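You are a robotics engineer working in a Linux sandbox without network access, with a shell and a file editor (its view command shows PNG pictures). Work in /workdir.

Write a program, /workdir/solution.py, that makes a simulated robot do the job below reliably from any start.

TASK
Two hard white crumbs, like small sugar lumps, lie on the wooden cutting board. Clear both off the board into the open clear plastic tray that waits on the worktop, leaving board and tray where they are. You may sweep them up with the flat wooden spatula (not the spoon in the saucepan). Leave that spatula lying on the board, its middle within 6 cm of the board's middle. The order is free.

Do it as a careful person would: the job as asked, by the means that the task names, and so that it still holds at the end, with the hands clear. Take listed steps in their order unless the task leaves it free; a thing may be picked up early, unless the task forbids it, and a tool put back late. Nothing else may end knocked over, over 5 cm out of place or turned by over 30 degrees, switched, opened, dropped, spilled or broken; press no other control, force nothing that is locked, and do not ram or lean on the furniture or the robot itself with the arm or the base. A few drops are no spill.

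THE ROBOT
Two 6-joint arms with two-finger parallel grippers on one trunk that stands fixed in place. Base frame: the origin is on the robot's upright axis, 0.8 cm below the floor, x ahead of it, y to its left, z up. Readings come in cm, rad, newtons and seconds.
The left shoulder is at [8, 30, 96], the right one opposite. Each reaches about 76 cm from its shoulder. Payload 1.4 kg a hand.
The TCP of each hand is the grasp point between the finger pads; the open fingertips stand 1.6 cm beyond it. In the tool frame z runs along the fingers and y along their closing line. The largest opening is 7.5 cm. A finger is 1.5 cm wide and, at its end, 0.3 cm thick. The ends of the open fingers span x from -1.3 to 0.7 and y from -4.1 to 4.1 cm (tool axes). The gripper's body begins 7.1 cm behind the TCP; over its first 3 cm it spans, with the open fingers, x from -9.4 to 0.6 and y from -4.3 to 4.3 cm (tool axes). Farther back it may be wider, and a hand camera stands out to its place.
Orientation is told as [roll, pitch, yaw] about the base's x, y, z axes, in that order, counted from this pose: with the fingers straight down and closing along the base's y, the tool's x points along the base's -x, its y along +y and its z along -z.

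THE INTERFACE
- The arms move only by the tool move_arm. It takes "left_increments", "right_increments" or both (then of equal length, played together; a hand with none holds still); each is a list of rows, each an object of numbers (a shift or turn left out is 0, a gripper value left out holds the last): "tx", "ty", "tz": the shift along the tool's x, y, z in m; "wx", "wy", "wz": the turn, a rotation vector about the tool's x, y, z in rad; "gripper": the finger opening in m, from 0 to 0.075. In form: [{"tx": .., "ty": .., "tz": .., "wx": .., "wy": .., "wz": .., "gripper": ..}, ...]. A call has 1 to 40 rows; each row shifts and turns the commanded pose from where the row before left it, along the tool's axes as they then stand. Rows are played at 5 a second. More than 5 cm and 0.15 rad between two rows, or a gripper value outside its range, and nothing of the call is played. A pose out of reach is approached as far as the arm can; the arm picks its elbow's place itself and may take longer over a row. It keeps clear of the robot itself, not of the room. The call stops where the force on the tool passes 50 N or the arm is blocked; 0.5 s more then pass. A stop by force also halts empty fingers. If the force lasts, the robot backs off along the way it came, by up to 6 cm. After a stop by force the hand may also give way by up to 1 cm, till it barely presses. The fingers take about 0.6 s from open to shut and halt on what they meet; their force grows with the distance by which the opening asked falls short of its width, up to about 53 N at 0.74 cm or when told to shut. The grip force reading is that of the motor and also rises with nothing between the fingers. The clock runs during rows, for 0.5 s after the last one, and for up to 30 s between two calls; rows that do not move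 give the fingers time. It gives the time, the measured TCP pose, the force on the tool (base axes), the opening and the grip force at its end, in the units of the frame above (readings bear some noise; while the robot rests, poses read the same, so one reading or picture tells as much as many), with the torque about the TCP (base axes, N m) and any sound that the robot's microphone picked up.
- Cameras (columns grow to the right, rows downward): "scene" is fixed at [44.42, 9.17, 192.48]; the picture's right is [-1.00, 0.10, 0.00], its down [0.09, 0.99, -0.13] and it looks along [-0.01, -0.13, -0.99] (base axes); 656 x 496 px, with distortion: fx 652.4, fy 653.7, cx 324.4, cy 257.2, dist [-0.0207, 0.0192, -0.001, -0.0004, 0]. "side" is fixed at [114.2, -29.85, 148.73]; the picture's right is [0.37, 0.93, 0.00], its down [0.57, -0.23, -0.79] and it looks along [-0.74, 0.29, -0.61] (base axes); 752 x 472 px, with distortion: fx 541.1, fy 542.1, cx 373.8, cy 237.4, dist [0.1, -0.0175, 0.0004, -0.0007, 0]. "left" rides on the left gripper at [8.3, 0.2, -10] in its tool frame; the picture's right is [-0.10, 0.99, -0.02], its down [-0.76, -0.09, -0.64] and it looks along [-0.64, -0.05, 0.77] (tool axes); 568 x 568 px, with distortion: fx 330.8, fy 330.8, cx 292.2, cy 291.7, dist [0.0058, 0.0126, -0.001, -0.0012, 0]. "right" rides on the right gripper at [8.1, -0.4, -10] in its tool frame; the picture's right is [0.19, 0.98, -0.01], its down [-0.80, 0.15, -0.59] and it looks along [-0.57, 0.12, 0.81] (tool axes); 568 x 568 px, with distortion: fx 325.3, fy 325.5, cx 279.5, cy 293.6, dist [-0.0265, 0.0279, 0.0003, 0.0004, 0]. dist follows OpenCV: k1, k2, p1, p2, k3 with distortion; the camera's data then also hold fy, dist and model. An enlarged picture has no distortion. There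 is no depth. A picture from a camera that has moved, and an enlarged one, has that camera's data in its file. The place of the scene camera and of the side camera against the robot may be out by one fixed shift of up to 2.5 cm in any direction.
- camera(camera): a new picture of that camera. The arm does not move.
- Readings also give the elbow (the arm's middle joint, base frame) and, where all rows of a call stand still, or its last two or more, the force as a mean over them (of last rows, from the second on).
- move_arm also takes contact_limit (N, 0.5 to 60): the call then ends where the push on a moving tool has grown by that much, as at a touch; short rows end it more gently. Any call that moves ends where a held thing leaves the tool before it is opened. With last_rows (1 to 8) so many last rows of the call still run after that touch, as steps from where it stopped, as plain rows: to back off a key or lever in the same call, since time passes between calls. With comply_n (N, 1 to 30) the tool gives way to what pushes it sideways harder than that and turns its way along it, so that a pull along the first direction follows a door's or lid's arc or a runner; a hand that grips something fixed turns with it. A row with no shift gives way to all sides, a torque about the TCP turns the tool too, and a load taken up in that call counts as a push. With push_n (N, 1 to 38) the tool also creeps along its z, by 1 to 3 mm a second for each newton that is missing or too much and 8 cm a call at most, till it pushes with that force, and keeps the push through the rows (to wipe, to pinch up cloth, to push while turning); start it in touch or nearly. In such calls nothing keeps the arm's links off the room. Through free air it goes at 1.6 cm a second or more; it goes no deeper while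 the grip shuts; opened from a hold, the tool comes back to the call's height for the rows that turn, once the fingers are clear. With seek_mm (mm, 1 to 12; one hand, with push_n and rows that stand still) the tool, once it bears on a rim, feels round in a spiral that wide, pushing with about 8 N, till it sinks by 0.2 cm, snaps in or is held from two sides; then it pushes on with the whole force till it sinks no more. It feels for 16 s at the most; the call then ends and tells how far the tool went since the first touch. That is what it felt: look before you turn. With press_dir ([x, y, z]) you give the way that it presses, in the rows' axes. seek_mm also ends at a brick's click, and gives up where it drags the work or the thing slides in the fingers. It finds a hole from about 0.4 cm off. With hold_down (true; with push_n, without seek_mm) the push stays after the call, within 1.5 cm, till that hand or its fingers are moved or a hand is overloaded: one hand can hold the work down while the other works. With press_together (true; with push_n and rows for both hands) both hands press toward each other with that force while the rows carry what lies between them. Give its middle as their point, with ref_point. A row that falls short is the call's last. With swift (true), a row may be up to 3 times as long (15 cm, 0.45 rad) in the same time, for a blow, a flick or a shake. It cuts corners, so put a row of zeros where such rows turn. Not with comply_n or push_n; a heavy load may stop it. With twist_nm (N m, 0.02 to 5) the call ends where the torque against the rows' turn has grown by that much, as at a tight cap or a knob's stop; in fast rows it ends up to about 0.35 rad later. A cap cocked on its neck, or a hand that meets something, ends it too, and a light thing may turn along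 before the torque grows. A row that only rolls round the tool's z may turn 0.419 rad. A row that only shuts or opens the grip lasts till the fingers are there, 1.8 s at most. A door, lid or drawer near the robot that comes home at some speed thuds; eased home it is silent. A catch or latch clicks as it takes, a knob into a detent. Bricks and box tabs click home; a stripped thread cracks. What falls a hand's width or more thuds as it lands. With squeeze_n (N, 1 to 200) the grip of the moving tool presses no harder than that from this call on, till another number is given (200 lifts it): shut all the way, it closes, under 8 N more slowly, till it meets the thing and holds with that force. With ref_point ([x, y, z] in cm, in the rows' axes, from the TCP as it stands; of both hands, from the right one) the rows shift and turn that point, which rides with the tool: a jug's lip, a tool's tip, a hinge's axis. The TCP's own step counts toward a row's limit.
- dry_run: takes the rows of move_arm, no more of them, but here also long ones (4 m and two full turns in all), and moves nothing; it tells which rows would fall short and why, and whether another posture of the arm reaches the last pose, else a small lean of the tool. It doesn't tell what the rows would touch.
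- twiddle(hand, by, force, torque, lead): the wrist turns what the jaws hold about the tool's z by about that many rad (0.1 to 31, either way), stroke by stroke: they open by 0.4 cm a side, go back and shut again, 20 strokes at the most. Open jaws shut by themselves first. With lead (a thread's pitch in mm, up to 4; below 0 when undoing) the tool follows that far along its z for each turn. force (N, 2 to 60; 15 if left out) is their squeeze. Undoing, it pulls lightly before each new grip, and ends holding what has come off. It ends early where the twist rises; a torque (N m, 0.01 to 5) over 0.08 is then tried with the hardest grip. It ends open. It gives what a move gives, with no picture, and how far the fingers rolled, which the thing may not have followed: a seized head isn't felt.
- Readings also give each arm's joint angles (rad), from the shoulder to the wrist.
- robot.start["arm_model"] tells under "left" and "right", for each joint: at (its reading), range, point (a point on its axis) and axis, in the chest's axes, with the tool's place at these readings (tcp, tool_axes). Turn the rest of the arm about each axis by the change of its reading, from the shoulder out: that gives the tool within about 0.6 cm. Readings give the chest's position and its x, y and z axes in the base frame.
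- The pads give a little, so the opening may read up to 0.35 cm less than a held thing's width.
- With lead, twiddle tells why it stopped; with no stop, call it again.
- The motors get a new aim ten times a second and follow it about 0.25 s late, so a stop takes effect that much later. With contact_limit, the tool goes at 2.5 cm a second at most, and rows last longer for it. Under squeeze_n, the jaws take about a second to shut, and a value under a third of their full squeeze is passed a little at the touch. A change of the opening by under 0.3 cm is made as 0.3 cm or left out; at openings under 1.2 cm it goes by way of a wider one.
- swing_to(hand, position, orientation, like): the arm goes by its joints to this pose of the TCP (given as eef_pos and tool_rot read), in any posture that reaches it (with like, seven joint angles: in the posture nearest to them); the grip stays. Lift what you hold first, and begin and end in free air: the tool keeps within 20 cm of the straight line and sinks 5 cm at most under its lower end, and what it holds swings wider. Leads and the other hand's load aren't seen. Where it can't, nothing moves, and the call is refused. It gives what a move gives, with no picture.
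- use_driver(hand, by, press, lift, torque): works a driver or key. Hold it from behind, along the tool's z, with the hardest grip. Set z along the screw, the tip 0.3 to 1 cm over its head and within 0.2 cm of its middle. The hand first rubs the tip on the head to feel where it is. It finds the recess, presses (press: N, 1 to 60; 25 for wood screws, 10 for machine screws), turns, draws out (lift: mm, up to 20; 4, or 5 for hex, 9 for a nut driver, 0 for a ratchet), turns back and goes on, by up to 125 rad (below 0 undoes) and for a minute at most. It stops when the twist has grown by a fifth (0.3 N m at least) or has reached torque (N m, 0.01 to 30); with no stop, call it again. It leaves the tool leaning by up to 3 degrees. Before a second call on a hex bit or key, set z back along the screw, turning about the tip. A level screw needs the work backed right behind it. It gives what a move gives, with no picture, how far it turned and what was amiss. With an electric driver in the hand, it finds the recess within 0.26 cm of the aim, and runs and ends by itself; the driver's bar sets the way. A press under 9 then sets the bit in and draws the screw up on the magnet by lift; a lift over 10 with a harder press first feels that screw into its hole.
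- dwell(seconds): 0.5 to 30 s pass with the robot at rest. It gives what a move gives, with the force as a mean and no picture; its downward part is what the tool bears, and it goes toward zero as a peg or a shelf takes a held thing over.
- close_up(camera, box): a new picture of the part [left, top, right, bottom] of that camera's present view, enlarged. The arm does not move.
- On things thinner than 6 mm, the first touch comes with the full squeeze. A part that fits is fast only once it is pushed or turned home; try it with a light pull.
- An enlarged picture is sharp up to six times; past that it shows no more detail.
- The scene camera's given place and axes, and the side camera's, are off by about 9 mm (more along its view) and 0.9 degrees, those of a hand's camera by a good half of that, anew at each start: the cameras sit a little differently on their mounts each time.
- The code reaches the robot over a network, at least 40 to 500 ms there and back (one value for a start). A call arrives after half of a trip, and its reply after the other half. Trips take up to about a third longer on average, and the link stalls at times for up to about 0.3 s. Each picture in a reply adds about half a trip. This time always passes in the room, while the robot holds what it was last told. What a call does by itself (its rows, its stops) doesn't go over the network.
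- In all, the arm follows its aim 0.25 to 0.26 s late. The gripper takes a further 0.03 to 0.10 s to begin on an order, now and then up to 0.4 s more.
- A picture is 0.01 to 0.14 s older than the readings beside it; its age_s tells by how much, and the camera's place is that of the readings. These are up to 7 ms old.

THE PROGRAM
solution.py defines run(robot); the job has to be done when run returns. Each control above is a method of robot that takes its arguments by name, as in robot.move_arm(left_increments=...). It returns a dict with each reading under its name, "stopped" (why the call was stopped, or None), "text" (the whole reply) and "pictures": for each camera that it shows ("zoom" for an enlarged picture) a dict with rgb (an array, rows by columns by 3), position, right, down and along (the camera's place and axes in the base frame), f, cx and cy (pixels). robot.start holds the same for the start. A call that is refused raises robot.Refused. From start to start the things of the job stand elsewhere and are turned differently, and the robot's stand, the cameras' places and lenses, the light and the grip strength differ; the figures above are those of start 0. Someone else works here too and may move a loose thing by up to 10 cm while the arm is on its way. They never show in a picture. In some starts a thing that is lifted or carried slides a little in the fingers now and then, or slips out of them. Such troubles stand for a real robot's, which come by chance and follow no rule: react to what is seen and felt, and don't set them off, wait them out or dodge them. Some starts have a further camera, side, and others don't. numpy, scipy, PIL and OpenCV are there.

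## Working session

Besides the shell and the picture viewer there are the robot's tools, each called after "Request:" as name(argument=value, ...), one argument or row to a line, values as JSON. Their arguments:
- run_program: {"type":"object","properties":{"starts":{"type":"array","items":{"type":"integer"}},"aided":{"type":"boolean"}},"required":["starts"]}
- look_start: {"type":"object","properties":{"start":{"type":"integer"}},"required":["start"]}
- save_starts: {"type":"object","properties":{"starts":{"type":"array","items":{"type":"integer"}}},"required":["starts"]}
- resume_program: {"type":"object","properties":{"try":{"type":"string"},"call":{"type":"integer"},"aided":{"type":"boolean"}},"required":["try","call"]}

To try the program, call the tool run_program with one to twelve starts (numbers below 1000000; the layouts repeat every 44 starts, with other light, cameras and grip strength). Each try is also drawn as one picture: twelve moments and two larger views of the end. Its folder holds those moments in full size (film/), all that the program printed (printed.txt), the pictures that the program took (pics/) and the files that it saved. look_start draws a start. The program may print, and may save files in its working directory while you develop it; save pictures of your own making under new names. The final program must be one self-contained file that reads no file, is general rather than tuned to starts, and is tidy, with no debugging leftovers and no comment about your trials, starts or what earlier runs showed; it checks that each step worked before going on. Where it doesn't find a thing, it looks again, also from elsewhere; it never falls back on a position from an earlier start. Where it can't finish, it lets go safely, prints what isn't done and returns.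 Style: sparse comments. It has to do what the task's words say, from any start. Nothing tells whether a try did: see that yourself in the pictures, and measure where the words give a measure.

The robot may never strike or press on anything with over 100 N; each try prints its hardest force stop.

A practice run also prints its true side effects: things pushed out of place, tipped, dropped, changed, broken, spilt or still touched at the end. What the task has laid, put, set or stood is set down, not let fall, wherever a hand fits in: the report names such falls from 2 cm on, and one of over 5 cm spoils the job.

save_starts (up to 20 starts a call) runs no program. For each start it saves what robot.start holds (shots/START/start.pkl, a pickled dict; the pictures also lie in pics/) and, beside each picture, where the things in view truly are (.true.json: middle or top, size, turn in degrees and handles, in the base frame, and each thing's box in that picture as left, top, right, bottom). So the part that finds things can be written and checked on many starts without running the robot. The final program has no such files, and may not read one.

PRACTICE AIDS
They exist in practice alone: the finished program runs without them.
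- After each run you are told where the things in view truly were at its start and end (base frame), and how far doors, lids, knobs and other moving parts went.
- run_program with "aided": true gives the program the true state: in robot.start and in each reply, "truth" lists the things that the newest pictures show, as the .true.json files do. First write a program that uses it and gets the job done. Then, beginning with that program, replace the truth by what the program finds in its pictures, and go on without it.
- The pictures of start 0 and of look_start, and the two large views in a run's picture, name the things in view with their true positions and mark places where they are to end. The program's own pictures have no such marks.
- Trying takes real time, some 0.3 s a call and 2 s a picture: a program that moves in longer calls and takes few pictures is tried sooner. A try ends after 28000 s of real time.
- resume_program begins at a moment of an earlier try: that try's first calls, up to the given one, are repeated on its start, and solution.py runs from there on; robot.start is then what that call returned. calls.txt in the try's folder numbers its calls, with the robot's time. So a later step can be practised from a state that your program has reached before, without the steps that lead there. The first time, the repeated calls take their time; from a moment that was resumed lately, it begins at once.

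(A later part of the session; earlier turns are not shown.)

Request:
run_program(
  starts=[176,178,181,189,193,198,204,207,211,215,217,219],
  aided=true,
)

```text
start 176: the program ran to its end; ended at 127 s after 52 calls; force stops 0; side effects: none; picture: runs/010_start176/film.png
truly, at the start (base frame, cm): sugar cube middle [65.3, -4.0, 90.5], turned -83.0 degrees; food box middle [68.6, 8.7, 90.8], turned -154.0 degrees; sugar cube middle [55.7, -5.2, 90.5], turned -83.0 degrees; wooden spatula middle [38.4, -6.4, 88.4], turned 104.0 degrees; board top [61.7, -15.2, 90.0], turned -83.0 degrees; small burner crown middle [50.9, 31.9, 89.4], turned -88.0 degrees; small burner cap middle [50.9, 31.9, 90.2], turned -88.0 degrees; front right ring knob middle [51.0, 18.1, 89.6], turned to 0.0 degrees (shut 0.0, open 160.0); front left ring knob middle [56.7, 18.3, 89.6], turned to 0.0 degrees (shut 0.0, open 160.0); cloth drawer middle [54.8, -19.3, 74.8], slid to -0.0 (shut 0.0, open 36.7); utensil drawer middle [53.8, 16.7, 74.9], slid to 0.0 (shut 0.0, open 36.7); wooden spoon middle [49.9, 50.2, 100.6], turned 53.0 degrees; narrow pan support middle [62.1, 33.3, 90.1], turned -88.0 degrees; black saucepan middle [51.1, 48.1, 99.1], turned -84.0 degrees; cutlery drawer middle [52.8, 50.7, 74.8], slid to 0.0 (shut 0.0, open 36.7); back left ring knob middle [62.2, 18.5, 89.6], turned to 0.0 degrees (shut 0.0, open 160.0)
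truly, at the end (base frame, cm): sugar cube middle [65.3, -4.0, 90.5], turned -83.0 degrees; food box middle [68.6, 8.7, 90.8], turned -154.0 degrees; sugar cube middle [55.7, -5.2, 90.5], turned -83.0 degrees; wooden spatula middle [38.4, -6.4, 88.4], turned 104.0 degrees; board top [61.7, -15.2, 90.0], turned -83.0 degrees; wooden spoon middle [49.9, 50.2, 100.6], turned 53.0 degrees; small burner cap middle [50.9, 31.9, 90.2], turned -88.0 degrees; small burner crown middle [50.9, 31.9, 89.4], turned -88.0 degrees; front right ring knob middle [51.0, 18.1, 89.6], turned to 0.0 degrees (shut 0.0, open 160.0); black saucepan middle [51.1, 48.1, 99.1], turned -84.0 degrees; front left ring knob middle [56.7, 18.3, 89.6], turned to 0.0 degrees (shut 0.0, open 160.0)
truly, parts that move: front right ring knob turns from 0 (shut) to 160 (open) degrees: 0 at the start, 0 to 0 on the way, 0 at the end; front left ring knob turns from 0 (shut) to 160 (open) degrees: 0 at the start, 0 to 0 on the way, 0 at the end; cloth drawer slides from 0 (shut) to 367 (open) mm: -0 at the start, -0 to -0 on the way, -0 at the end; utensil drawer slides from 0 (shut) to 367 (open) mm: 0 at the start, 0 to 0 on the way, 0 at the end; cutlery drawer slides from 0 (shut) to 367 (open) mm: 0 at the start, 0 to 0 on the way, 0 at the end; back left ring knob turns from 0 (shut) to 160 (open) degrees: 0 at the start, 0 to 0 on the way, 0 at the end; spice drawer slides from 0 (shut) to 367 (open) mm: 0 at the start, 0 to 0 on the way, 0 at the end; back right ring knob turns from 0 (shut) to 160 (open) degrees: 0 at the start, 0 to 0 on the way, 0 at the end

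start 178: the program ran to its end; ended at 132 s after 52 calls; force stops 0; side effects: none; picture: runs/010_start178/film.png
truly, at the start (base frame, cm): sugar cube middle [80.8, 19.0, 95.7], turned -101.0 degrees; food box middle [72.3, 38.9, 96.1], turned 27.0 degrees; sugar cube middle [70.7, 20.9, 95.7], turned -101.0 degrees; wooden spatula middle [46.9, 6.2, 93.5], turned -82.0 degrees; board top [73.6, 8.9, 95.2], turned -101.0 degrees; front right ring knob middle [47.8, 47.7, 94.7], turned to 0.0 degrees (shut 0.0, open 160.0); small burner cap middle [46.6, 62.3, 95.4], turned -84.0 degrees; small burner crown middle [46.6, 62.3, 94.5], turned -84.0 degrees; front left ring knob middle [53.8, 48.3, 94.7], turned to 0.0 degrees (shut 0.0, open 160.0); utensil drawer middle [50.8, 46.4, 79.1], slid to 0.0 (shut 0.0, open 39.1); back left ring knob middle [59.6, 48.9, 94.7], turned to 0.0 degrees (shut 0.0, open 160.0); narrow pan support middle [58.4, 64.6, 95.3], turned -84.0 degrees; wooden spoon middle [44.2, 81.6, 106.5], turned 57.0 degrees; cloth drawer middle [54.6, 8.3, 79.0], slid to 0.0 (shut 0.0, open 39.1); back right ring knob middle [65.3, 49.5, 94.7], turned to 0.0 degrees (shut 0.0, open 160.0); black saucepan middle [45.6, 79.5, 104.9], turned -80.0 degrees
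truly, at the end (base frame, cm): sugar cube middle [80.8, 19.0, 95.7], turned -101.0 degrees; food box middle [72.3, 38.9, 96.1], turned 27.0 degrees; sugar cube middle [70.7, 20.9, 95.7], turned -101.0 degrees; wooden spatula middle [46.9, 6.2, 93.5], turned -82.0 degrees; board top [73.6, 8.9, 95.2], turned -101.0 degrees; front right ring knob middle [47.8, 47.7, 94.7], turned to 0.0 degrees (shut 0.0, open 160.0); small burner cap middle [46.6, 62.3, 95.4], turned -84.0 degrees; small burner crown middle [46.6, 62.3, 94.5], turned -84.0 degrees; front left ring knob middle [53.8, 48.3, 94.7], turned to 0.0 degrees (shut 0.0, open 160.0); back left ring knob middle [59.6, 48.9, 94.7], turned to 0.0 degrees (shut 0.0, open 160.0)
truly, parts that move: front right ring knob turns from 0 (shut) to 160 (open) degrees: 0 at the start, 0 to 0 on the way, 0 at the end; front left ring knob turns from 0 (shut) to 160 (open) degrees: 0 at the start, 0 to 0 on the way, 0 at the end; utensil drawer slides from 0 (shut) to 391 (open) mm: 0 at the start, 0 to 0 on the way, 0 at the end; back left ring knob turns from 0 (shut) to 160 (open) degrees: 0 at the start, 0 to 0 on the way, 0 at the end; cloth drawer slides from 0 (shut) to 391 (open) mm: 0 at the start, 0 to 0 on the way, 0 at the end; back right ring knob turns from 0 (shut) to 160 (open) degrees: 0 at the start, 0 to 0 on the way, 0 at the end; lighter button slides from 0 (shut) to 4 (open) mm: -0 at the start, -0 to -0 on the way, -0 at the end; dial turns from 0 (shut) to 355 (open) degrees: 0 at the start, 0 to 0 on the way, 0 at the end

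start 181: the program ran to its end; ended at 152 s after 52 calls; force stops 0; side effects: none; picture: runs/010_start181/film.png
truly, at the start (base frame, cm): sugar cube middle [77.4, -14.8, 98.5], turned -106.0 degrees; food box middle [62.2, 2.6, 98.7], turned 6.0 degrees; sugar cube middle [67.2, -11.9, 98.5], turned -106.0 degrees; wooden spatula middle [39.1, -13.5, 96.1], turned -73.0 degrees; board top [69.1, -24.6, 97.8], turned -106.0 degrees; small burner cap middle [51.9, 33.7, 98.1], turned -90.0 degrees; small burner crown middle [51.9, 33.7, 97.2], turned -90.0 degrees; front right ring knob middle [51.7, 18.6, 97.4], turned to 0.0 degrees (shut 0.0, open 160.0); front left ring knob middle [57.9, 18.6, 97.4], turned to 0.0 degrees (shut 0.0, open 160.0); wooden spoon middle [51.4, 53.8, 109.6], turned 52.0 degrees; narrow pan support middle [64.3, 34.9, 98.0], turned -90.0 degrees; utensil drawer middle [54.7, 16.9, 81.2], slid to 0.0 (shut 0.0, open 40.4); back left ring knob middle [64.0, 18.6, 97.4], turned to 0.0 degrees (shut 0.0, open 160.0); black saucepan middle [52.7, 51.5, 107.9], turned -86.0 degrees; cutlery drawer middle [54.6, 54.3, 81.2], slid to 0.0 (shut 0.0, open 40.4); back right ring knob middle [69.8, 18.6, 97.4], turned to 0.0 degrees (shut 0.0, open 160.0)
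truly, at the end (base frame, cm): sugar cube middle [77.4, -14.8, 98.5], turned -106.0 degrees; food box middle [62.2, 2.6, 98.7], turned 6.0 degrees; sugar cube middle [67.2, -11.9, 98.5], turned -106.0 degrees; wooden spatula middle [39.1, -13.5, 96.1], turned -73.0 degrees; board top [69.1, -24.6, 97.8], turned -106.0 degrees; small burner cap middle [51.9, 33.7, 98.1], turned -90.0 degrees; small burner crown middle [51.9, 33.7, 97.2], turned -90.0 degrees; front right ring knob middle [51.7, 18.6, 97.4], turned to 0.0 degrees (shut 0.0, open 160.0); wooden spoon middle [51.4, 53.8, 109.6], turned 52.0 degrees; front left ring knob middle [57.9, 18.6, 97.4], turned to 0.0 degrees (shut 0.0, open 160.0); black saucepan middle [52.7, 51.5, 107.9], turned -86.0 degrees; narrow pan support middle [64.3, 34.9, 98.0], turned -90.0 degrees; back left ring knob middle [64.0, 18.6, 97.4], turned to 0.0 degrees (shut 0.0, open 160.0)
truly, parts that move: front right ring knob turns from 0 (shut) to 160 (open) degrees: 0 at the start, 0 to 0 on the way, 0 at the end; front left ring knob turns from 0 (shut) to 160 (open) degrees: 0 at the start, 0 to 0 on the way, 0 at the end; utensil drawer slides from 0 (shut) to 404 (open) mm: 0 at the start, 0 to 0 on the way, 0 at the end; back left ring knob turns from 0 (shut) to 160 (open) degrees: 0 at the start, 0 to 0 on the way, 0 at the end; cutlery drawer slides from 0 (shut) to 404 (open) mm: 0 at the start, 0 to 0 on the way, 0 at the end; back right ring knob turns from 0 (shut) to 160 (open) degrees: 0 at the start, 0 to 0 on the way, 0 at the end; cloth drawer slides from 0 (shut) to 404 (open) mm: 0 at the start, 0 to 0 on the way, 0 at the end; lighter button slides from 0 (shut) to 4 (open) mm: -0 at the start, -0 to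 -0 on the way, -0 at the end

start 189: the program ran to its end; ended at 122 s after 45 calls; force stops 0; side effects: none; picture: runs/010_start189/film.png
truly, at the start (base frame, cm): sugar cube middle [45.5, -76.3, 98.5], turned -132.0 degrees; food box middle [58.4, -60.4, 98.7], turned 67.0 degrees; sugar cube middle [37.7, -69.1, 98.5], turned -132.0 degrees; wooden spatula middle [17.8, -61.1, 96.1], turned -145.0 degrees; board top [33.7, -81.4, 97.8], turned -132.0 degrees; front right ring knob middle [56.4, -41.7, 97.4], turned to 0.0 degrees (shut 0.0, open 160.0); utensil drawer middle [57.3, -45.0, 81.2], slid to 0.0 (shut 0.0, open 40.5); front left ring knob middle [60.7, -46.2, 97.4], turned to 0.0 degrees (shut 0.0, open 160.0); small burner crown middle [67.7, -31.5, 97.1], turned -137.0 degrees; small burner cap middle [67.7, -31.5, 98.0], turned -137.0 degrees; back left ring knob middle [64.9, -50.7, 97.4], turned to 0.0 degrees (shut 0.0, open 160.0)
truly, at the end (base frame, cm): sugar cube middle [45.5, -76.3, 98.5], turned -132.0 degrees; food box middle [58.4, -60.4, 98.7], turned 67.0 degrees; sugar cube middle [37.7, -69.1, 98.5], turned -132.0 degrees; wooden spatula middle [17.8, -61.1, 96.1], turned -145.0 degrees; board top [33.7, -81.4, 97.8], turned -132.0 degrees; front right ring knob middle [56.4, -41.7, 97.4], turned to 0.0 degrees (shut 0.0, open 160.0); front left ring knob middle [60.7, -46.2, 97.4], turned to 0.0 degrees (shut 0.0, open 160.0)
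truly, parts that move: front right ring knob turns from 0 (shut) to 160 (open) degrees: 0 at the start, 0 to 0 on the way, 0 at the end; utensil drawer slides from 0 (shut) to 405 (open) mm: 0 at the start, 0 to 0 on the way, 0 at the end; front left ring knob turns from 0 (shut) to 160 (open) degrees: 0 at the start, 0 to 0 on the way, 0 at the end; back left ring knob turns from 0 (shut) to 160 (open) degrees: 0 at the start, 0 to 0 on the way, 0 at the end; cloth drawer slides from 0 (shut) to 405 (open) mm: 0 at the start, 0 to 0 on the way, 0 at the end; back right ring knob turns from 0 (shut) to 160 (open) degrees: 0 at the start, 0 to 0 on the way, 0 at the end; dial turns from 0 (shut) to 355 (open) degrees: 0 at the start, 0 to 0 on the way, 0 at the end

start 193: the program ran to its end; ended at 126 s after 46 calls; force stops 0; side effects: none; picture: runs/010_start193/film.png
truly, at the start (base frame, cm): sugar cube middle [28.7, 81.8, 100.0], turned 0.0 degrees; food box middle [8.3, 75.0, 100.3], turned 70.0 degrees; sugar cube middle [28.8, 71.1, 100.0], turned 0.0 degrees; wooden spatula middle [30.8, 57.2, 97.6], turned 173.0 degrees; board top [40.5, 76.5, 99.3], turned 0.0 degrees; cloth drawer middle [37.9, 74.0, 82.5], slid to 0.0 (shut 0.0, open 40.7)
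truly, at the end (base frame, cm): sugar cube middle [28.7, 81.8, 100.0], turned 0.0 degrees; food box middle [8.3, 75.0, 100.3], turned 70.0 degrees; sugar cube middle [28.8, 71.1, 100.0], turned 0.0 degrees; wooden spatula middle [30.8, 57.2, 97.6], turned 173.0 degrees; board top [40.5, 76.5, 99.3], turned 0.0 degrees
truly, parts that move: cloth drawer slides from 0 (shut) to 407 (open) mm: 0 at the start, 0 to 0 on the way, 0 at the end; front right ring knob turns from 0 (shut) to 160 (open) degrees: 0 at the start, 0 to 0 on the way, 0 at the end; front left ring knob turns from 0 (shut) to 160 (open) degrees: 0 at the start, 0 to 0 on the way, 0 at the end; back left ring knob turns from 0 (shut) to 160 (open) degrees: 0 at the start, 0 to 0 on the way, 0 at the end; back right ring knob turns from 0 (shut) to 160 (open) degrees: 0 at the start, 0 to 0 on the way, 0 at the end; utensil drawer slides from 0 (shut) to 407 (open) mm: 0 at the start, 0 to 0 on the way, 0 at the end; dial turns from 0 (shut) to 355 (open) degrees: 0 at the start, 0 to 0 on the way, 0 at the end

start 198: the program ran to its end; ended at 120 s after 46 calls; force stops 0; side effects: none; picture: runs/010_start198/film.png
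truly, at the start (base frame, cm): sugar cube middle [66.3, 56.4, 99.4], turned -66.0 degrees; food box middle [38.5, 59.9, 99.7], turned 1.0 degrees; sugar cube middle [56.5, 52.1, 99.4], turned -66.0 degrees; wooden spatula middle [40.2, 26.4, 97.0], turned -50.0 degrees; board top [66.1, 43.4, 98.8], turned -66.0 degrees; front right ring knob middle [26.6, 69.1, 98.3], turned to 0.0 degrees (shut 0.0, open 160.0); front left ring knob middle [31.5, 73.1, 98.3], turned to 0.0 degrees (shut 0.0, open 160.0); utensil drawer middle [30.0, 69.7, 82.0], slid to 0.0 (shut 0.0, open 40.8); back left ring knob middle [36.3, 76.9, 98.3], turned to 0.0 degrees (shut 0.0, open 160.0); small burner cap middle [17.3, 81.3, 99.0], turned -52.0 degrees; small burner crown middle [17.3, 81.3, 98.1], turned -52.0 degrees; cloth drawer middle [54.8, 38.4, 81.9], slid to 0.0 (shut 0.0, open 40.8); back right ring knob middle [40.9, 80.6, 98.3], turned to 0.0 degrees (shut 0.0, open 160.0); wooden board middle [66.1, 43.4, 97.6], turned -66.0 degrees; narrow pan support middle [26.3, 89.9, 98.9], turned -52.0 degrees
truly, at the end (base frame, cm): sugar cube middle [66.3, 56.4, 99.4], turned -66.0 degrees; food box middle [38.5, 59.9, 99.7], turned 1.0 degrees; sugar cube middle [56.5, 52.1, 99.4], turned -66.0 degrees; wooden spatula middle [40.2, 26.4, 97.0], turned -50.0 degrees; board top [66.1, 43.4, 98.8], turned -66.0 degrees; front right ring knob middle [26.6, 69.1, 98.3], turned to 0.0 degrees (shut 0.0, open 160.0); front left ring knob middle [31.5, 73.1, 98.3], turned to 0.0 degrees (shut 0.0, open 160.0); back left ring knob middle [36.3, 76.9, 98.3], turned to 0.0 degrees (shut 0.0, open 160.0); small burner cap middle [17.3, 81.3, 99.0], turned -52.0 degrees; small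 burner crown middle [17.3, 81.3, 98.1], turned -52.0 degrees
truly, parts that move: front right ring knob turns from 0 (shut) to 160 (open) degrees: 0 at the start, 0 to 0 on the way, 0 at the end; front left ring knob turns from 0 (shut) to 160 (open) degrees: 0 at the start, 0 to 0 on the way, 0 at the end; utensil drawer slides from 0 (shut) to 408 (open) mm: 0 at the start, 0 to 0 on the way, 0 at the end; back left ring knob turns from 0 (shut) to 160 (open) degrees: 0 at the start, 0 to 0 on the way, 0 at the end; cloth drawer slides from 0 (shut) to 408 (open) mm: 0 at the start, 0 to 0 on the way, 0 at the end; back right ring knob turns from 0 (shut) to 160 (open) degrees: 0 at the start, 0 to 0 on the way, 0 at the end; lighter button slides from 0 (shut) to 4 (open) mm: -0 at the start, -0 to -0 on the way, -0 at the end; dial turns from 0 (shut) to 355 (open) degrees: 0 at the start, 0 to 0 on the way, 0 at the end

start 204: the program ran to its end; ended at 115 s after 44 calls; force stops 0; side effects: none; picture: runs/010_start204/film.png
truly, at the start (base frame, cm): sugar cube middle [73.1, -42.1, 97.6], turned -135.0 degrees; food box middle [76.5, -26.7, 97.9], turned -39.0 degrees; sugar cube middle [65.6, -34.6, 97.6], turned -135.0 degrees; wooden spatula middle [53.4, -28.0, 95.2], turned -149.0 degrees; board top [61.1, -46.6, 96.9], turned -135.0 degrees; cloth drawer middle [51.1, -44.8, 80.4], slid to 0.0 (shut 0.0, open 40.1); wooden board middle [61.1, -46.6, 95.8], turned -135.0 degrees
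truly, at the end (base frame, cm): sugar cube middle [73.1, -42.1, 97.6], turned -135.0 degrees; food box middle [76.5, -26.7, 97.9], turned -39.0 degrees; sugar cube middle [65.6, -34.6, 97.6], turned -135.0 degrees; wooden spatula middle [53.4, -28.0, 95.2], turned -149.0 degrees; board top [61.1, -46.6, 96.9], turned -135.0 degrees; wooden board middle [61.1, -46.6, 95.8], turned -135.0 degrees
truly, parts that move: cloth drawer slides from 0 (shut) to 401 (open) mm: 0 at the start, 0 to 0 on the way, 0 at the end; front right ring knob turns from 0 (shut) to 160 (open) degrees: 0 at the start, 0 to 0 on the way, 0 at the end; front left ring knob turns from 0 (shut) to 160 (open) degrees: 0 at the start, 0 to 0 on the way, 0 at the end; back left ring knob turns from 0 (shut) to 160 (open) degrees: 0 at the start, 0 to 0 on the way, 0 at the end; back right ring knob turns from 0 (shut) to 160 (open) degrees: 0 at the start, 0 to 0 on the way, 0 at the end; dial turns from 0 (shut) to 355 (open) degrees: 0 at the start, 0 to 0 on the way, 0 at the end; utensil drawer slides from 0 (shut) to 401 (open) mm: 0 at the start, 0 to 0 on the way, 0 at the end; lighter button slides from 0 (shut) to 4 (open) mm: -0 at the start, -0 to -0 on the way, -0 at the end

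start 207: the program ran to its end; ended at 118 s after 45 calls; force stops 0; side effects: none; picture: runs/010_start207/film.png
truly, at the start (base frame, cm): sugar cube middle [17.7, 85.2, 100.1], turned -1.0 degrees; food box middle [3.8, 82.4, 100.4], turned 87.0 degrees; sugar cube middle [17.5, 74.4, 100.1], turned -1.0 degrees; wooden spatula middle [21.7, 57.8, 97.7], turned -21.0 degrees; board top [29.5, 79.7, 99.5], turned -1.0 degrees; cloth drawer middle [35.8, 71.9, 82.5], slid to 0.0 (shut 0.0, open 41.0)
truly, at the end (base frame, cm): sugar cube middle [17.7, 85.2, 100.1], turned -1.0 degrees; food box middle [3.8, 82.4, 100.4], turned 87.0 degrees; sugar cube middle [17.5, 74.4, 100.1], turned -1.0 degrees; wooden spatula middle [21.7, 57.8, 97.7], turned -21.0 degrees; board top [29.5, 79.7, 99.5], turned -1.0 degrees
truly, parts that move: cloth drawer slides from 0 (shut) to 410 (open) mm: 0 at the start, 0 to 0 on the way, 0 at the end; front right ring knob turns from 0 (shut) to 160 (open) degrees: 0 at the start, 0 to 0 on the way, 0 at the end; front left ring knob turns from 0 (shut) to 160 (open) degrees: 0 at the start, 0 to 0 on the way, 0 at the end; back left ring knob turns from 0 (shut) to 160 (open) degrees: 0 at the start, 0 to 0 on the way, 0 at the end; back right ring knob turns from 0 (shut) to 160 (open) degrees: 0 at the start, 0 to 0 on the way, 0 at the end; utensil drawer slides from 0 (shut) to 410 (open) mm: 0 at the start, 0 to 0 on the way, 0 at the end

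start 211: the program ran to its end; ended at 152 s after 52 calls; force stops 0; side effects: none; picture: runs/010_start211/film.png
truly, at the start (base frame, cm): sugar cube middle [72.4, 4.9, 99.9], turned -90.0 degrees; food box middle [79.2, 20.2, 100.1], turned -79.0 degrees; sugar cube middle [61.7, 4.8, 99.9], turned -90.0 degrees; wooden spatula middle [45.3, 7.1, 97.5], turned 72.0 degrees; board top [67.1, -6.9, 99.2], turned -90.0 degrees; front right ring knob middle [53.6, 30.5, 98.8], turned to 0.0 degrees (shut 0.0, open 160.0); small burner cap middle [53.2, 45.7, 99.4], turned -87.0 degrees; small burner crown middle [53.2, 45.7, 98.5], turned -87.0 degrees; front left ring knob middle [59.9, 30.8, 98.8], turned to 0.0 degrees (shut 0.0, open 160.0); utensil drawer middle [56.7, 28.9, 82.5], slid to 0.0 (shut 0.0, open 40.6); back left ring knob middle [66.0, 31.1, 98.8], turned to 0.0 degrees (shut 0.0, open 160.0); narrow pan support middle [65.5, 47.5, 99.4], turned -87.0 degrees; back right ring knob middle [71.9, 31.4, 98.8], turned to 0.0 degrees (shut 0.0, open 160.0); wooden spoon middle [51.7, 65.9, 111.0], turned 54.0 degrees
truly, at the end (base frame, cm): sugar cube middle [72.4, 4.9, 99.9], turned -90.0 degrees; food box middle [79.2, 20.2, 100.1], turned -79.0 degrees; sugar cube middle [61.7, 4.8, 99.9], turned -90.0 degrees; wooden spatula middle [45.3, 7.1, 97.5], turned 72.0 degrees; board top [67.1, -6.9, 99.2], turned -90.0 degrees; front right ring knob middle [53.6, 30.5, 98.8], turned to 0.0 degrees (shut 0.0, open 160.0); small burner cap middle [53.2, 45.7, 99.4], turned -87.0 degrees; small burner crown middle [53.2, 45.7, 98.5], turned -87.0 degrees; front left ring knob middle [59.9, 30.8, 98.8], turned to 0.0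 degrees (shut 0.0, open 160.0); back left ring knob middle [66.0, 31.1, 98.8], turned to 0.0 degrees (shut 0.0, open 160.0); wooden spoon middle [51.7, 65.9, 111.0], turned 54.0 degrees
truly, parts that move: front right ring knob turns from 0 (shut) to 160 (open) degrees: 0 at the start, 0 to 0 on the way, 0 at the end; front left ring knob turns from 0 (shut) to 160 (open) degrees: 0 at the start, 0 to 0 on the way, 0 at the end; utensil drawer slides from 0 (shut) to 406 (open) mm: 0 at the start, 0 to 0 on the way, 0 at the end; back left ring knob turns from 0 (shut) to 160 (open) degrees: 0 at the start, 0 to 0 on the way, 0 at the end; back right ring knob turns from 0 (shut) to 160 (open) degrees: 0 at the start, 0 to 0 on the way, 0 at the end; cloth drawer slides from 0 (shut) to 406 (open) mm: 0 at the start, 0 to 0 on the way, 0 at the end; dial turns from 0 (shut) to 355 (open) degrees: 0 at the start, 0 to 0 on the way, 0 at the end

start 215: the program ran to its end; ended at 132 s after 52 calls; force stops 0; side effects: none; picture: runs/010_start215/film.png
truly, at the start (base frame, cm): sugar cube middle [76.1, 12.0, 97.8], turned -82.0 degrees; food box middle [69.9, 31.1, 98.1], turned -8.0 degrees; sugar cube middle [65.7, 10.5, 97.8], turned -82.0 degrees; wooden spatula middle [52.0, 1.0, 95.5], turned -92.0 degrees; board top [72.5, -0.3, 97.2], turned -82.0 degrees; front right ring knob middle [52.6, 41.1, 96.8], turned to 0.0 degrees (shut 0.0, open 160.0); small burner cap middle [51.5, 56.1, 97.5], turned -85.0 degrees; small burner crown middle [51.5, 56.1, 96.6], turned -85.0 degrees; front left ring knob middle [58.8, 41.7, 96.8], turned to 0.0 degrees (shut 0.0, open 160.0); utensil drawer middle [55.8, 39.7, 80.7], slid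 to 0.0 (shut 0.0, open 40.2); wooden spoon middle [49.1, 76.0, 108.9], turned 57.0 degrees; back left ring knob middle [64.8, 42.2, 96.8], turned to 0.0 degrees (shut 0.0, open 160.0); narrow pan support middle [63.6, 58.4, 97.4], turned -85.0 degrees; black saucepan middle [50.6, 73.8, 107.2], turned -81.0 degrees
truly, at the end (base frame, cm): sugar cube middle [76.1, 12.0, 97.8], turned -82.0 degrees; food box middle [69.9, 31.1, 98.1], turned -8.0 degrees; sugar cube middle [65.7, 10.5, 97.8], turned -82.0 degrees; wooden spatula middle [52.0, 1.0, 95.5], turned -92.0 degrees; board top [72.5, -0.3, 97.2], turned -82.0 degrees; front right ring knob middle [52.6, 41.1, 96.8], turned to 0.0 degrees (shut 0.0, open 160.0); small burner cap middle [51.5, 56.1, 97.5], turned -85.0 degrees; small burner crown middle [51.5, 56.1, 96.6], turned -85.0 degrees; front left ring knob middle [58.8, 41.7, 96.8], turned to 0.0 degrees (shut 0.0, open 160.0); wooden spoon middle [49.1, 76.0, 108.9], turned 57.0 degrees
truly, parts that move: front right ring knob turns from 0 (shut) to 160 (open) degrees: 0 at the start, 0 to 0 on the way, 0 at the end; front left ring knob turns from 0 (shut) to 160 (open) degrees: 0 at the start, 0 to 0 on the way, 0 at the end; utensil drawer slides from 0 (shut) to 402 (open) mm: 0 at the start, 0 to 0 on the way, 0 at the end; back left ring knob turns from 0 (shut) to 160 (open) degrees: 0 at the start, 0 to 0 on the way, 0 at the end; back right ring knob turns from 0 (shut) to 160 (open) degrees: 0 at the start, 0 to 0 on the way, 0 at the end; cloth drawer slides from 0 (shut) to 402 (open) mm: 0 at the start, 0 to 0 on the way, 0 at the end

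start 217: the program ran to its end; ended at 134 s after 52 calls; force stops 0; side effects: none; picture: runs/010_start217/film.png
truly, at the start (base frame, cm): sugar cube middle [70.7, -5.5, 88.3], turned -97.0 degrees; food box middle [62.2, 7.2, 88.5], turned -178.0 degrees; sugar cube middle [61.2, -4.4, 88.3], turned -97.0 degrees; wooden spatula middle [45.0, -3.5, 86.2], turned 87.0 degrees; board top [64.7, -15.4, 87.7], turned -97.0 degrees; small burner cap middle [53.4, 30.1, 87.9], turned -88.0 degrees; small burner crown middle [53.4, 30.1, 87.1], turned -88.0 degrees; cloth drawer middle [57.2, -20.4, 72.7], slid to 0.0 (shut 0.0, open 36.3); front right ring knob middle [53.5, 16.5, 87.3], turned to 0.0 degrees (shut 0.0, open 160.0); wooden board middle [64.7, -15.4, 86.7], turned -97.0 degrees; wooden spoon middle [52.4, 48.2, 98.3], turned 53.0 degrees; front left ring knob middle [59.1, 16.7, 87.3], turned to 0.0 degrees (shut 0.0, open 160.0); black saucepan middle [53.5, 46.1, 96.7], turned -84.0 degrees; large burner cap middle [52.7, 54.5, 88.1], turned 43.0 degrees; large burner crown middle [52.7, 54.5, 87.1], turned -88.0 degrees; utensil drawer middle [56.2, 15.1, 72.8], slid to 0.0 (shut 0.0, open 36.3)
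truly, at the end (base frame, cm): sugar cube middle [70.7, -5.5, 88.3], turned -97.0 degrees; food box middle [62.2, 7.2, 88.5], turned -178.0 degrees; sugar cube middle [61.2, -4.4, 88.3], turned -97.0 degrees; wooden spatula middle [45.0, -3.5, 86.2], turned 87.0 degrees; board top [64.7, -15.4, 87.7], turned -97.0 degrees; wooden spoon middle [52.4, 48.2, 98.3], turned 53.0 degrees; small burner cap middle [53.4, 30.1, 87.9], turned -88.0 degrees; small burner crown middle [53.4, 30.1, 87.1], turned -88.0 degrees; black saucepan middle [53.5, 46.1, 96.7], turned -84.0 degrees; front right ring knob middle [53.5, 16.5, 87.3], turned to 0.0 degrees (shut 0.0, open 160.0)
truly, parts that move: cloth drawer slides from 0 (shut) to 363 (open) mm: 0 at the start, 0 to 0 on the way, 0 at the end; front right ring knob turns from 0 (shut) to 160 (open) degrees: 0 at the start, 0 to 0 on the way, 0 at the end; front left ring knob turns from 0 (shut) to 160 (open) degrees: 0 at the start, 0 to 0 on the way, 0 at the end; utensil drawer slides from 0 (shut) to 363 (open) mm: 0 at the start, 0 to 0 on the way, 0 at the end; spice drawer slides from 0 (shut) to 363 (open) mm: 0 at the start, 0 to 0 on the way, 0 at the end; back left ring knob turns from 0 (shut) to 160 (open) degrees: 0 at the start, 0 to 0 on the way, 0 at the end; back right ring knob turns from 0 (shut) to 160 (open) degrees: 0 at the start, 0 to 0 on the way, 0 at the end; dial turns from 0 (shut) to 355 (open) degrees: 0 at the start, 0 to 0 on the way, 0 at the end

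start 219: the program ran to its end; ended at 126 s after 46 calls; force stops 0; side effects: none; picture: runs/010_start219/film.png
truly, at the start (base frame, cm): sugar cube middle [14.0, -86.9, 98.7], turned 176.0 degrees; food box middle [31.9, -80.3, 98.9], turned 89.0 degrees; sugar cube middle [14.8, -76.3, 98.7], turned 176.0 degrees; wooden spatula middle [17.9, -60.0, 96.3], turned -10.0 degrees; board top [2.8, -80.7, 98.1], turned 176.0 degrees; front right ring knob middle [39.7, -65.4, 97.6], turned to 0.0 degrees (shut 0.0, open 160.0); small burner crown middle [54.7, -64.1, 97.4], turned -174.0 degrees; small burner cap middle [54.7, -64.1, 98.3], turned -174.0 degrees; utensil drawer middle [38.3, -68.6, 81.5], slid to 0.0 (shut 0.0, open 40.2); front left ring knob middle [40.3, -71.6, 97.6], turned to 0.0 degrees (shut 0.0, open 160.0)
truly, at the end (base frame, cm): sugar cube middle [14.0, -86.9, 98.7], turned 176.0 degrees; food box middle [31.9, -80.3, 98.9], turned 89.0 degrees; sugar cube middle [14.8, -76.3, 98.7], turned 176.0 degrees; wooden spatula middle [17.9, -60.0, 96.3], turned -10.0 degrees; board top [2.8, -80.7, 98.1], turned 176.0 degrees; front right ring knob middle [39.7, -65.4, 97.6], turned to 0.0 degrees (shut 0.0, open 160.0)
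truly, parts that move: front right ring knob turns from 0 (shut) to 160 (open) degrees: 0 at the start, 0 to 0 on the way, 0 at the end; utensil drawer slides from 0 (shut) to 402 (open) mm: 0 at the start, 0 to 0 on the way, 0 at the end; front left ring knob turns from 0 (shut) to 160 (open) degrees: 0 at the start, 0 to 0 on the way, 0 at the end; cloth drawer slides from 0 (shut) to 402 (open) mm: 0 at the start, 0 to 0 on the way, 0 at the end; back left ring knob turns from 0 (shut) to 160 (open) degrees: 0 at the start, 0 to 0 on the way, 0 at the end; back right ring knob turns from 0 (shut) to 160 (open) degrees: 0 at the start, 0 to 0 on the way, 0 at the end
```

```bash
cd /workdir/runs; for d in 010_*; do echo $d $(grep -m1 guess $d/log.txt | cut -c19-23) $(grep view $d/log.txt | awk '{printf "%s ", $5}') $(grep -E '^board|Error|Setback|real' $d/log.txt); done
```

```text
010_start176 2.353 76 86 51 50 36 73 74 38 60 34 43 26 21 46 0 26 23 67 74 board [0.44 1.64 0.77] 180.56750068587206 [1.06 1.11] real time 130
010_start178 2.628 73 60 57 59 53 88 83 21 64 58 72 16 0 0 70 23 18 57 20 board [ 0.5 -0.13 -0.12] 180.1847539078796 [1.09 1.14] real time 151
010_start181 1.874 84 94 63 55 70 79 81 39 59 60 70 19 73 53 0 0 15 21 28 board [-0.08 1.11 1.57] 180.68564058510742 [1.04 1.08] real time 159
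010_start189 1.559 82 63 51 40 57 83 82 0 0 60 0 18 17 71 62 board [-0.63 0.7 0.55] 180.31749788791956 [1.09 1.13] real time 134
010_start193 1.303 108 80 86 65 106 117 117 0 35 77 30 0 0 54 101 board [-0.27 -0.62 0.39] -0.42930778119376134 [1.09 1.11] real time 133
010_start198 2.243 79 80 49 45 54 70 67 0 46 18 0 15 0 27 24 board [-0.08 0.09 0.4 ] 180.01893511144397 [1.09 1.12] real time 119
010_start204 1.978 102 79 56 36 50 68 60 20 16 23 43 26 16 62 48 board [-0.14 0.24 0.31] 179.78553292831077 [1.09 1.1 ] real time 129
010_start207 1.821 104 87 66 72 65 66 62 15 23 56 19 16 20 61 38 board [ 1.11 -0.47 0.25] 0.08096187776498465 [1.09 1.12] real time 134
010_start211 1.144 96 86 93 64 107 110 112 19 86 39 65 27 0 0 33 0 14 57 96 board [-0.36 0.37 0.04] 180.97840029267286 [1.09 1.11] real time 156
010_start215 1.252 107 96 79 52 89 100 101 18 55 26 46 14 0 28 75 0 19 82 92 board [-0.5 0.17 -0.47] 180.2099331856926 [1.1 1.12] real time 136
010_start217 2.156 95 100 90 60 77 69 71 59 79 78 70 17 47 69 28 25 50 58 55 board [-0.61 -0.42 0.12] 180.24531038911852 [1.08 1.12] real time 141
010_start219 1.837 93 95 78 59 68 83 77 16 0 28 54 19 29 63 63 board [0.55 0.09 0.55] 0.3983324031775908 [1.1 1.11] real time 134
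```

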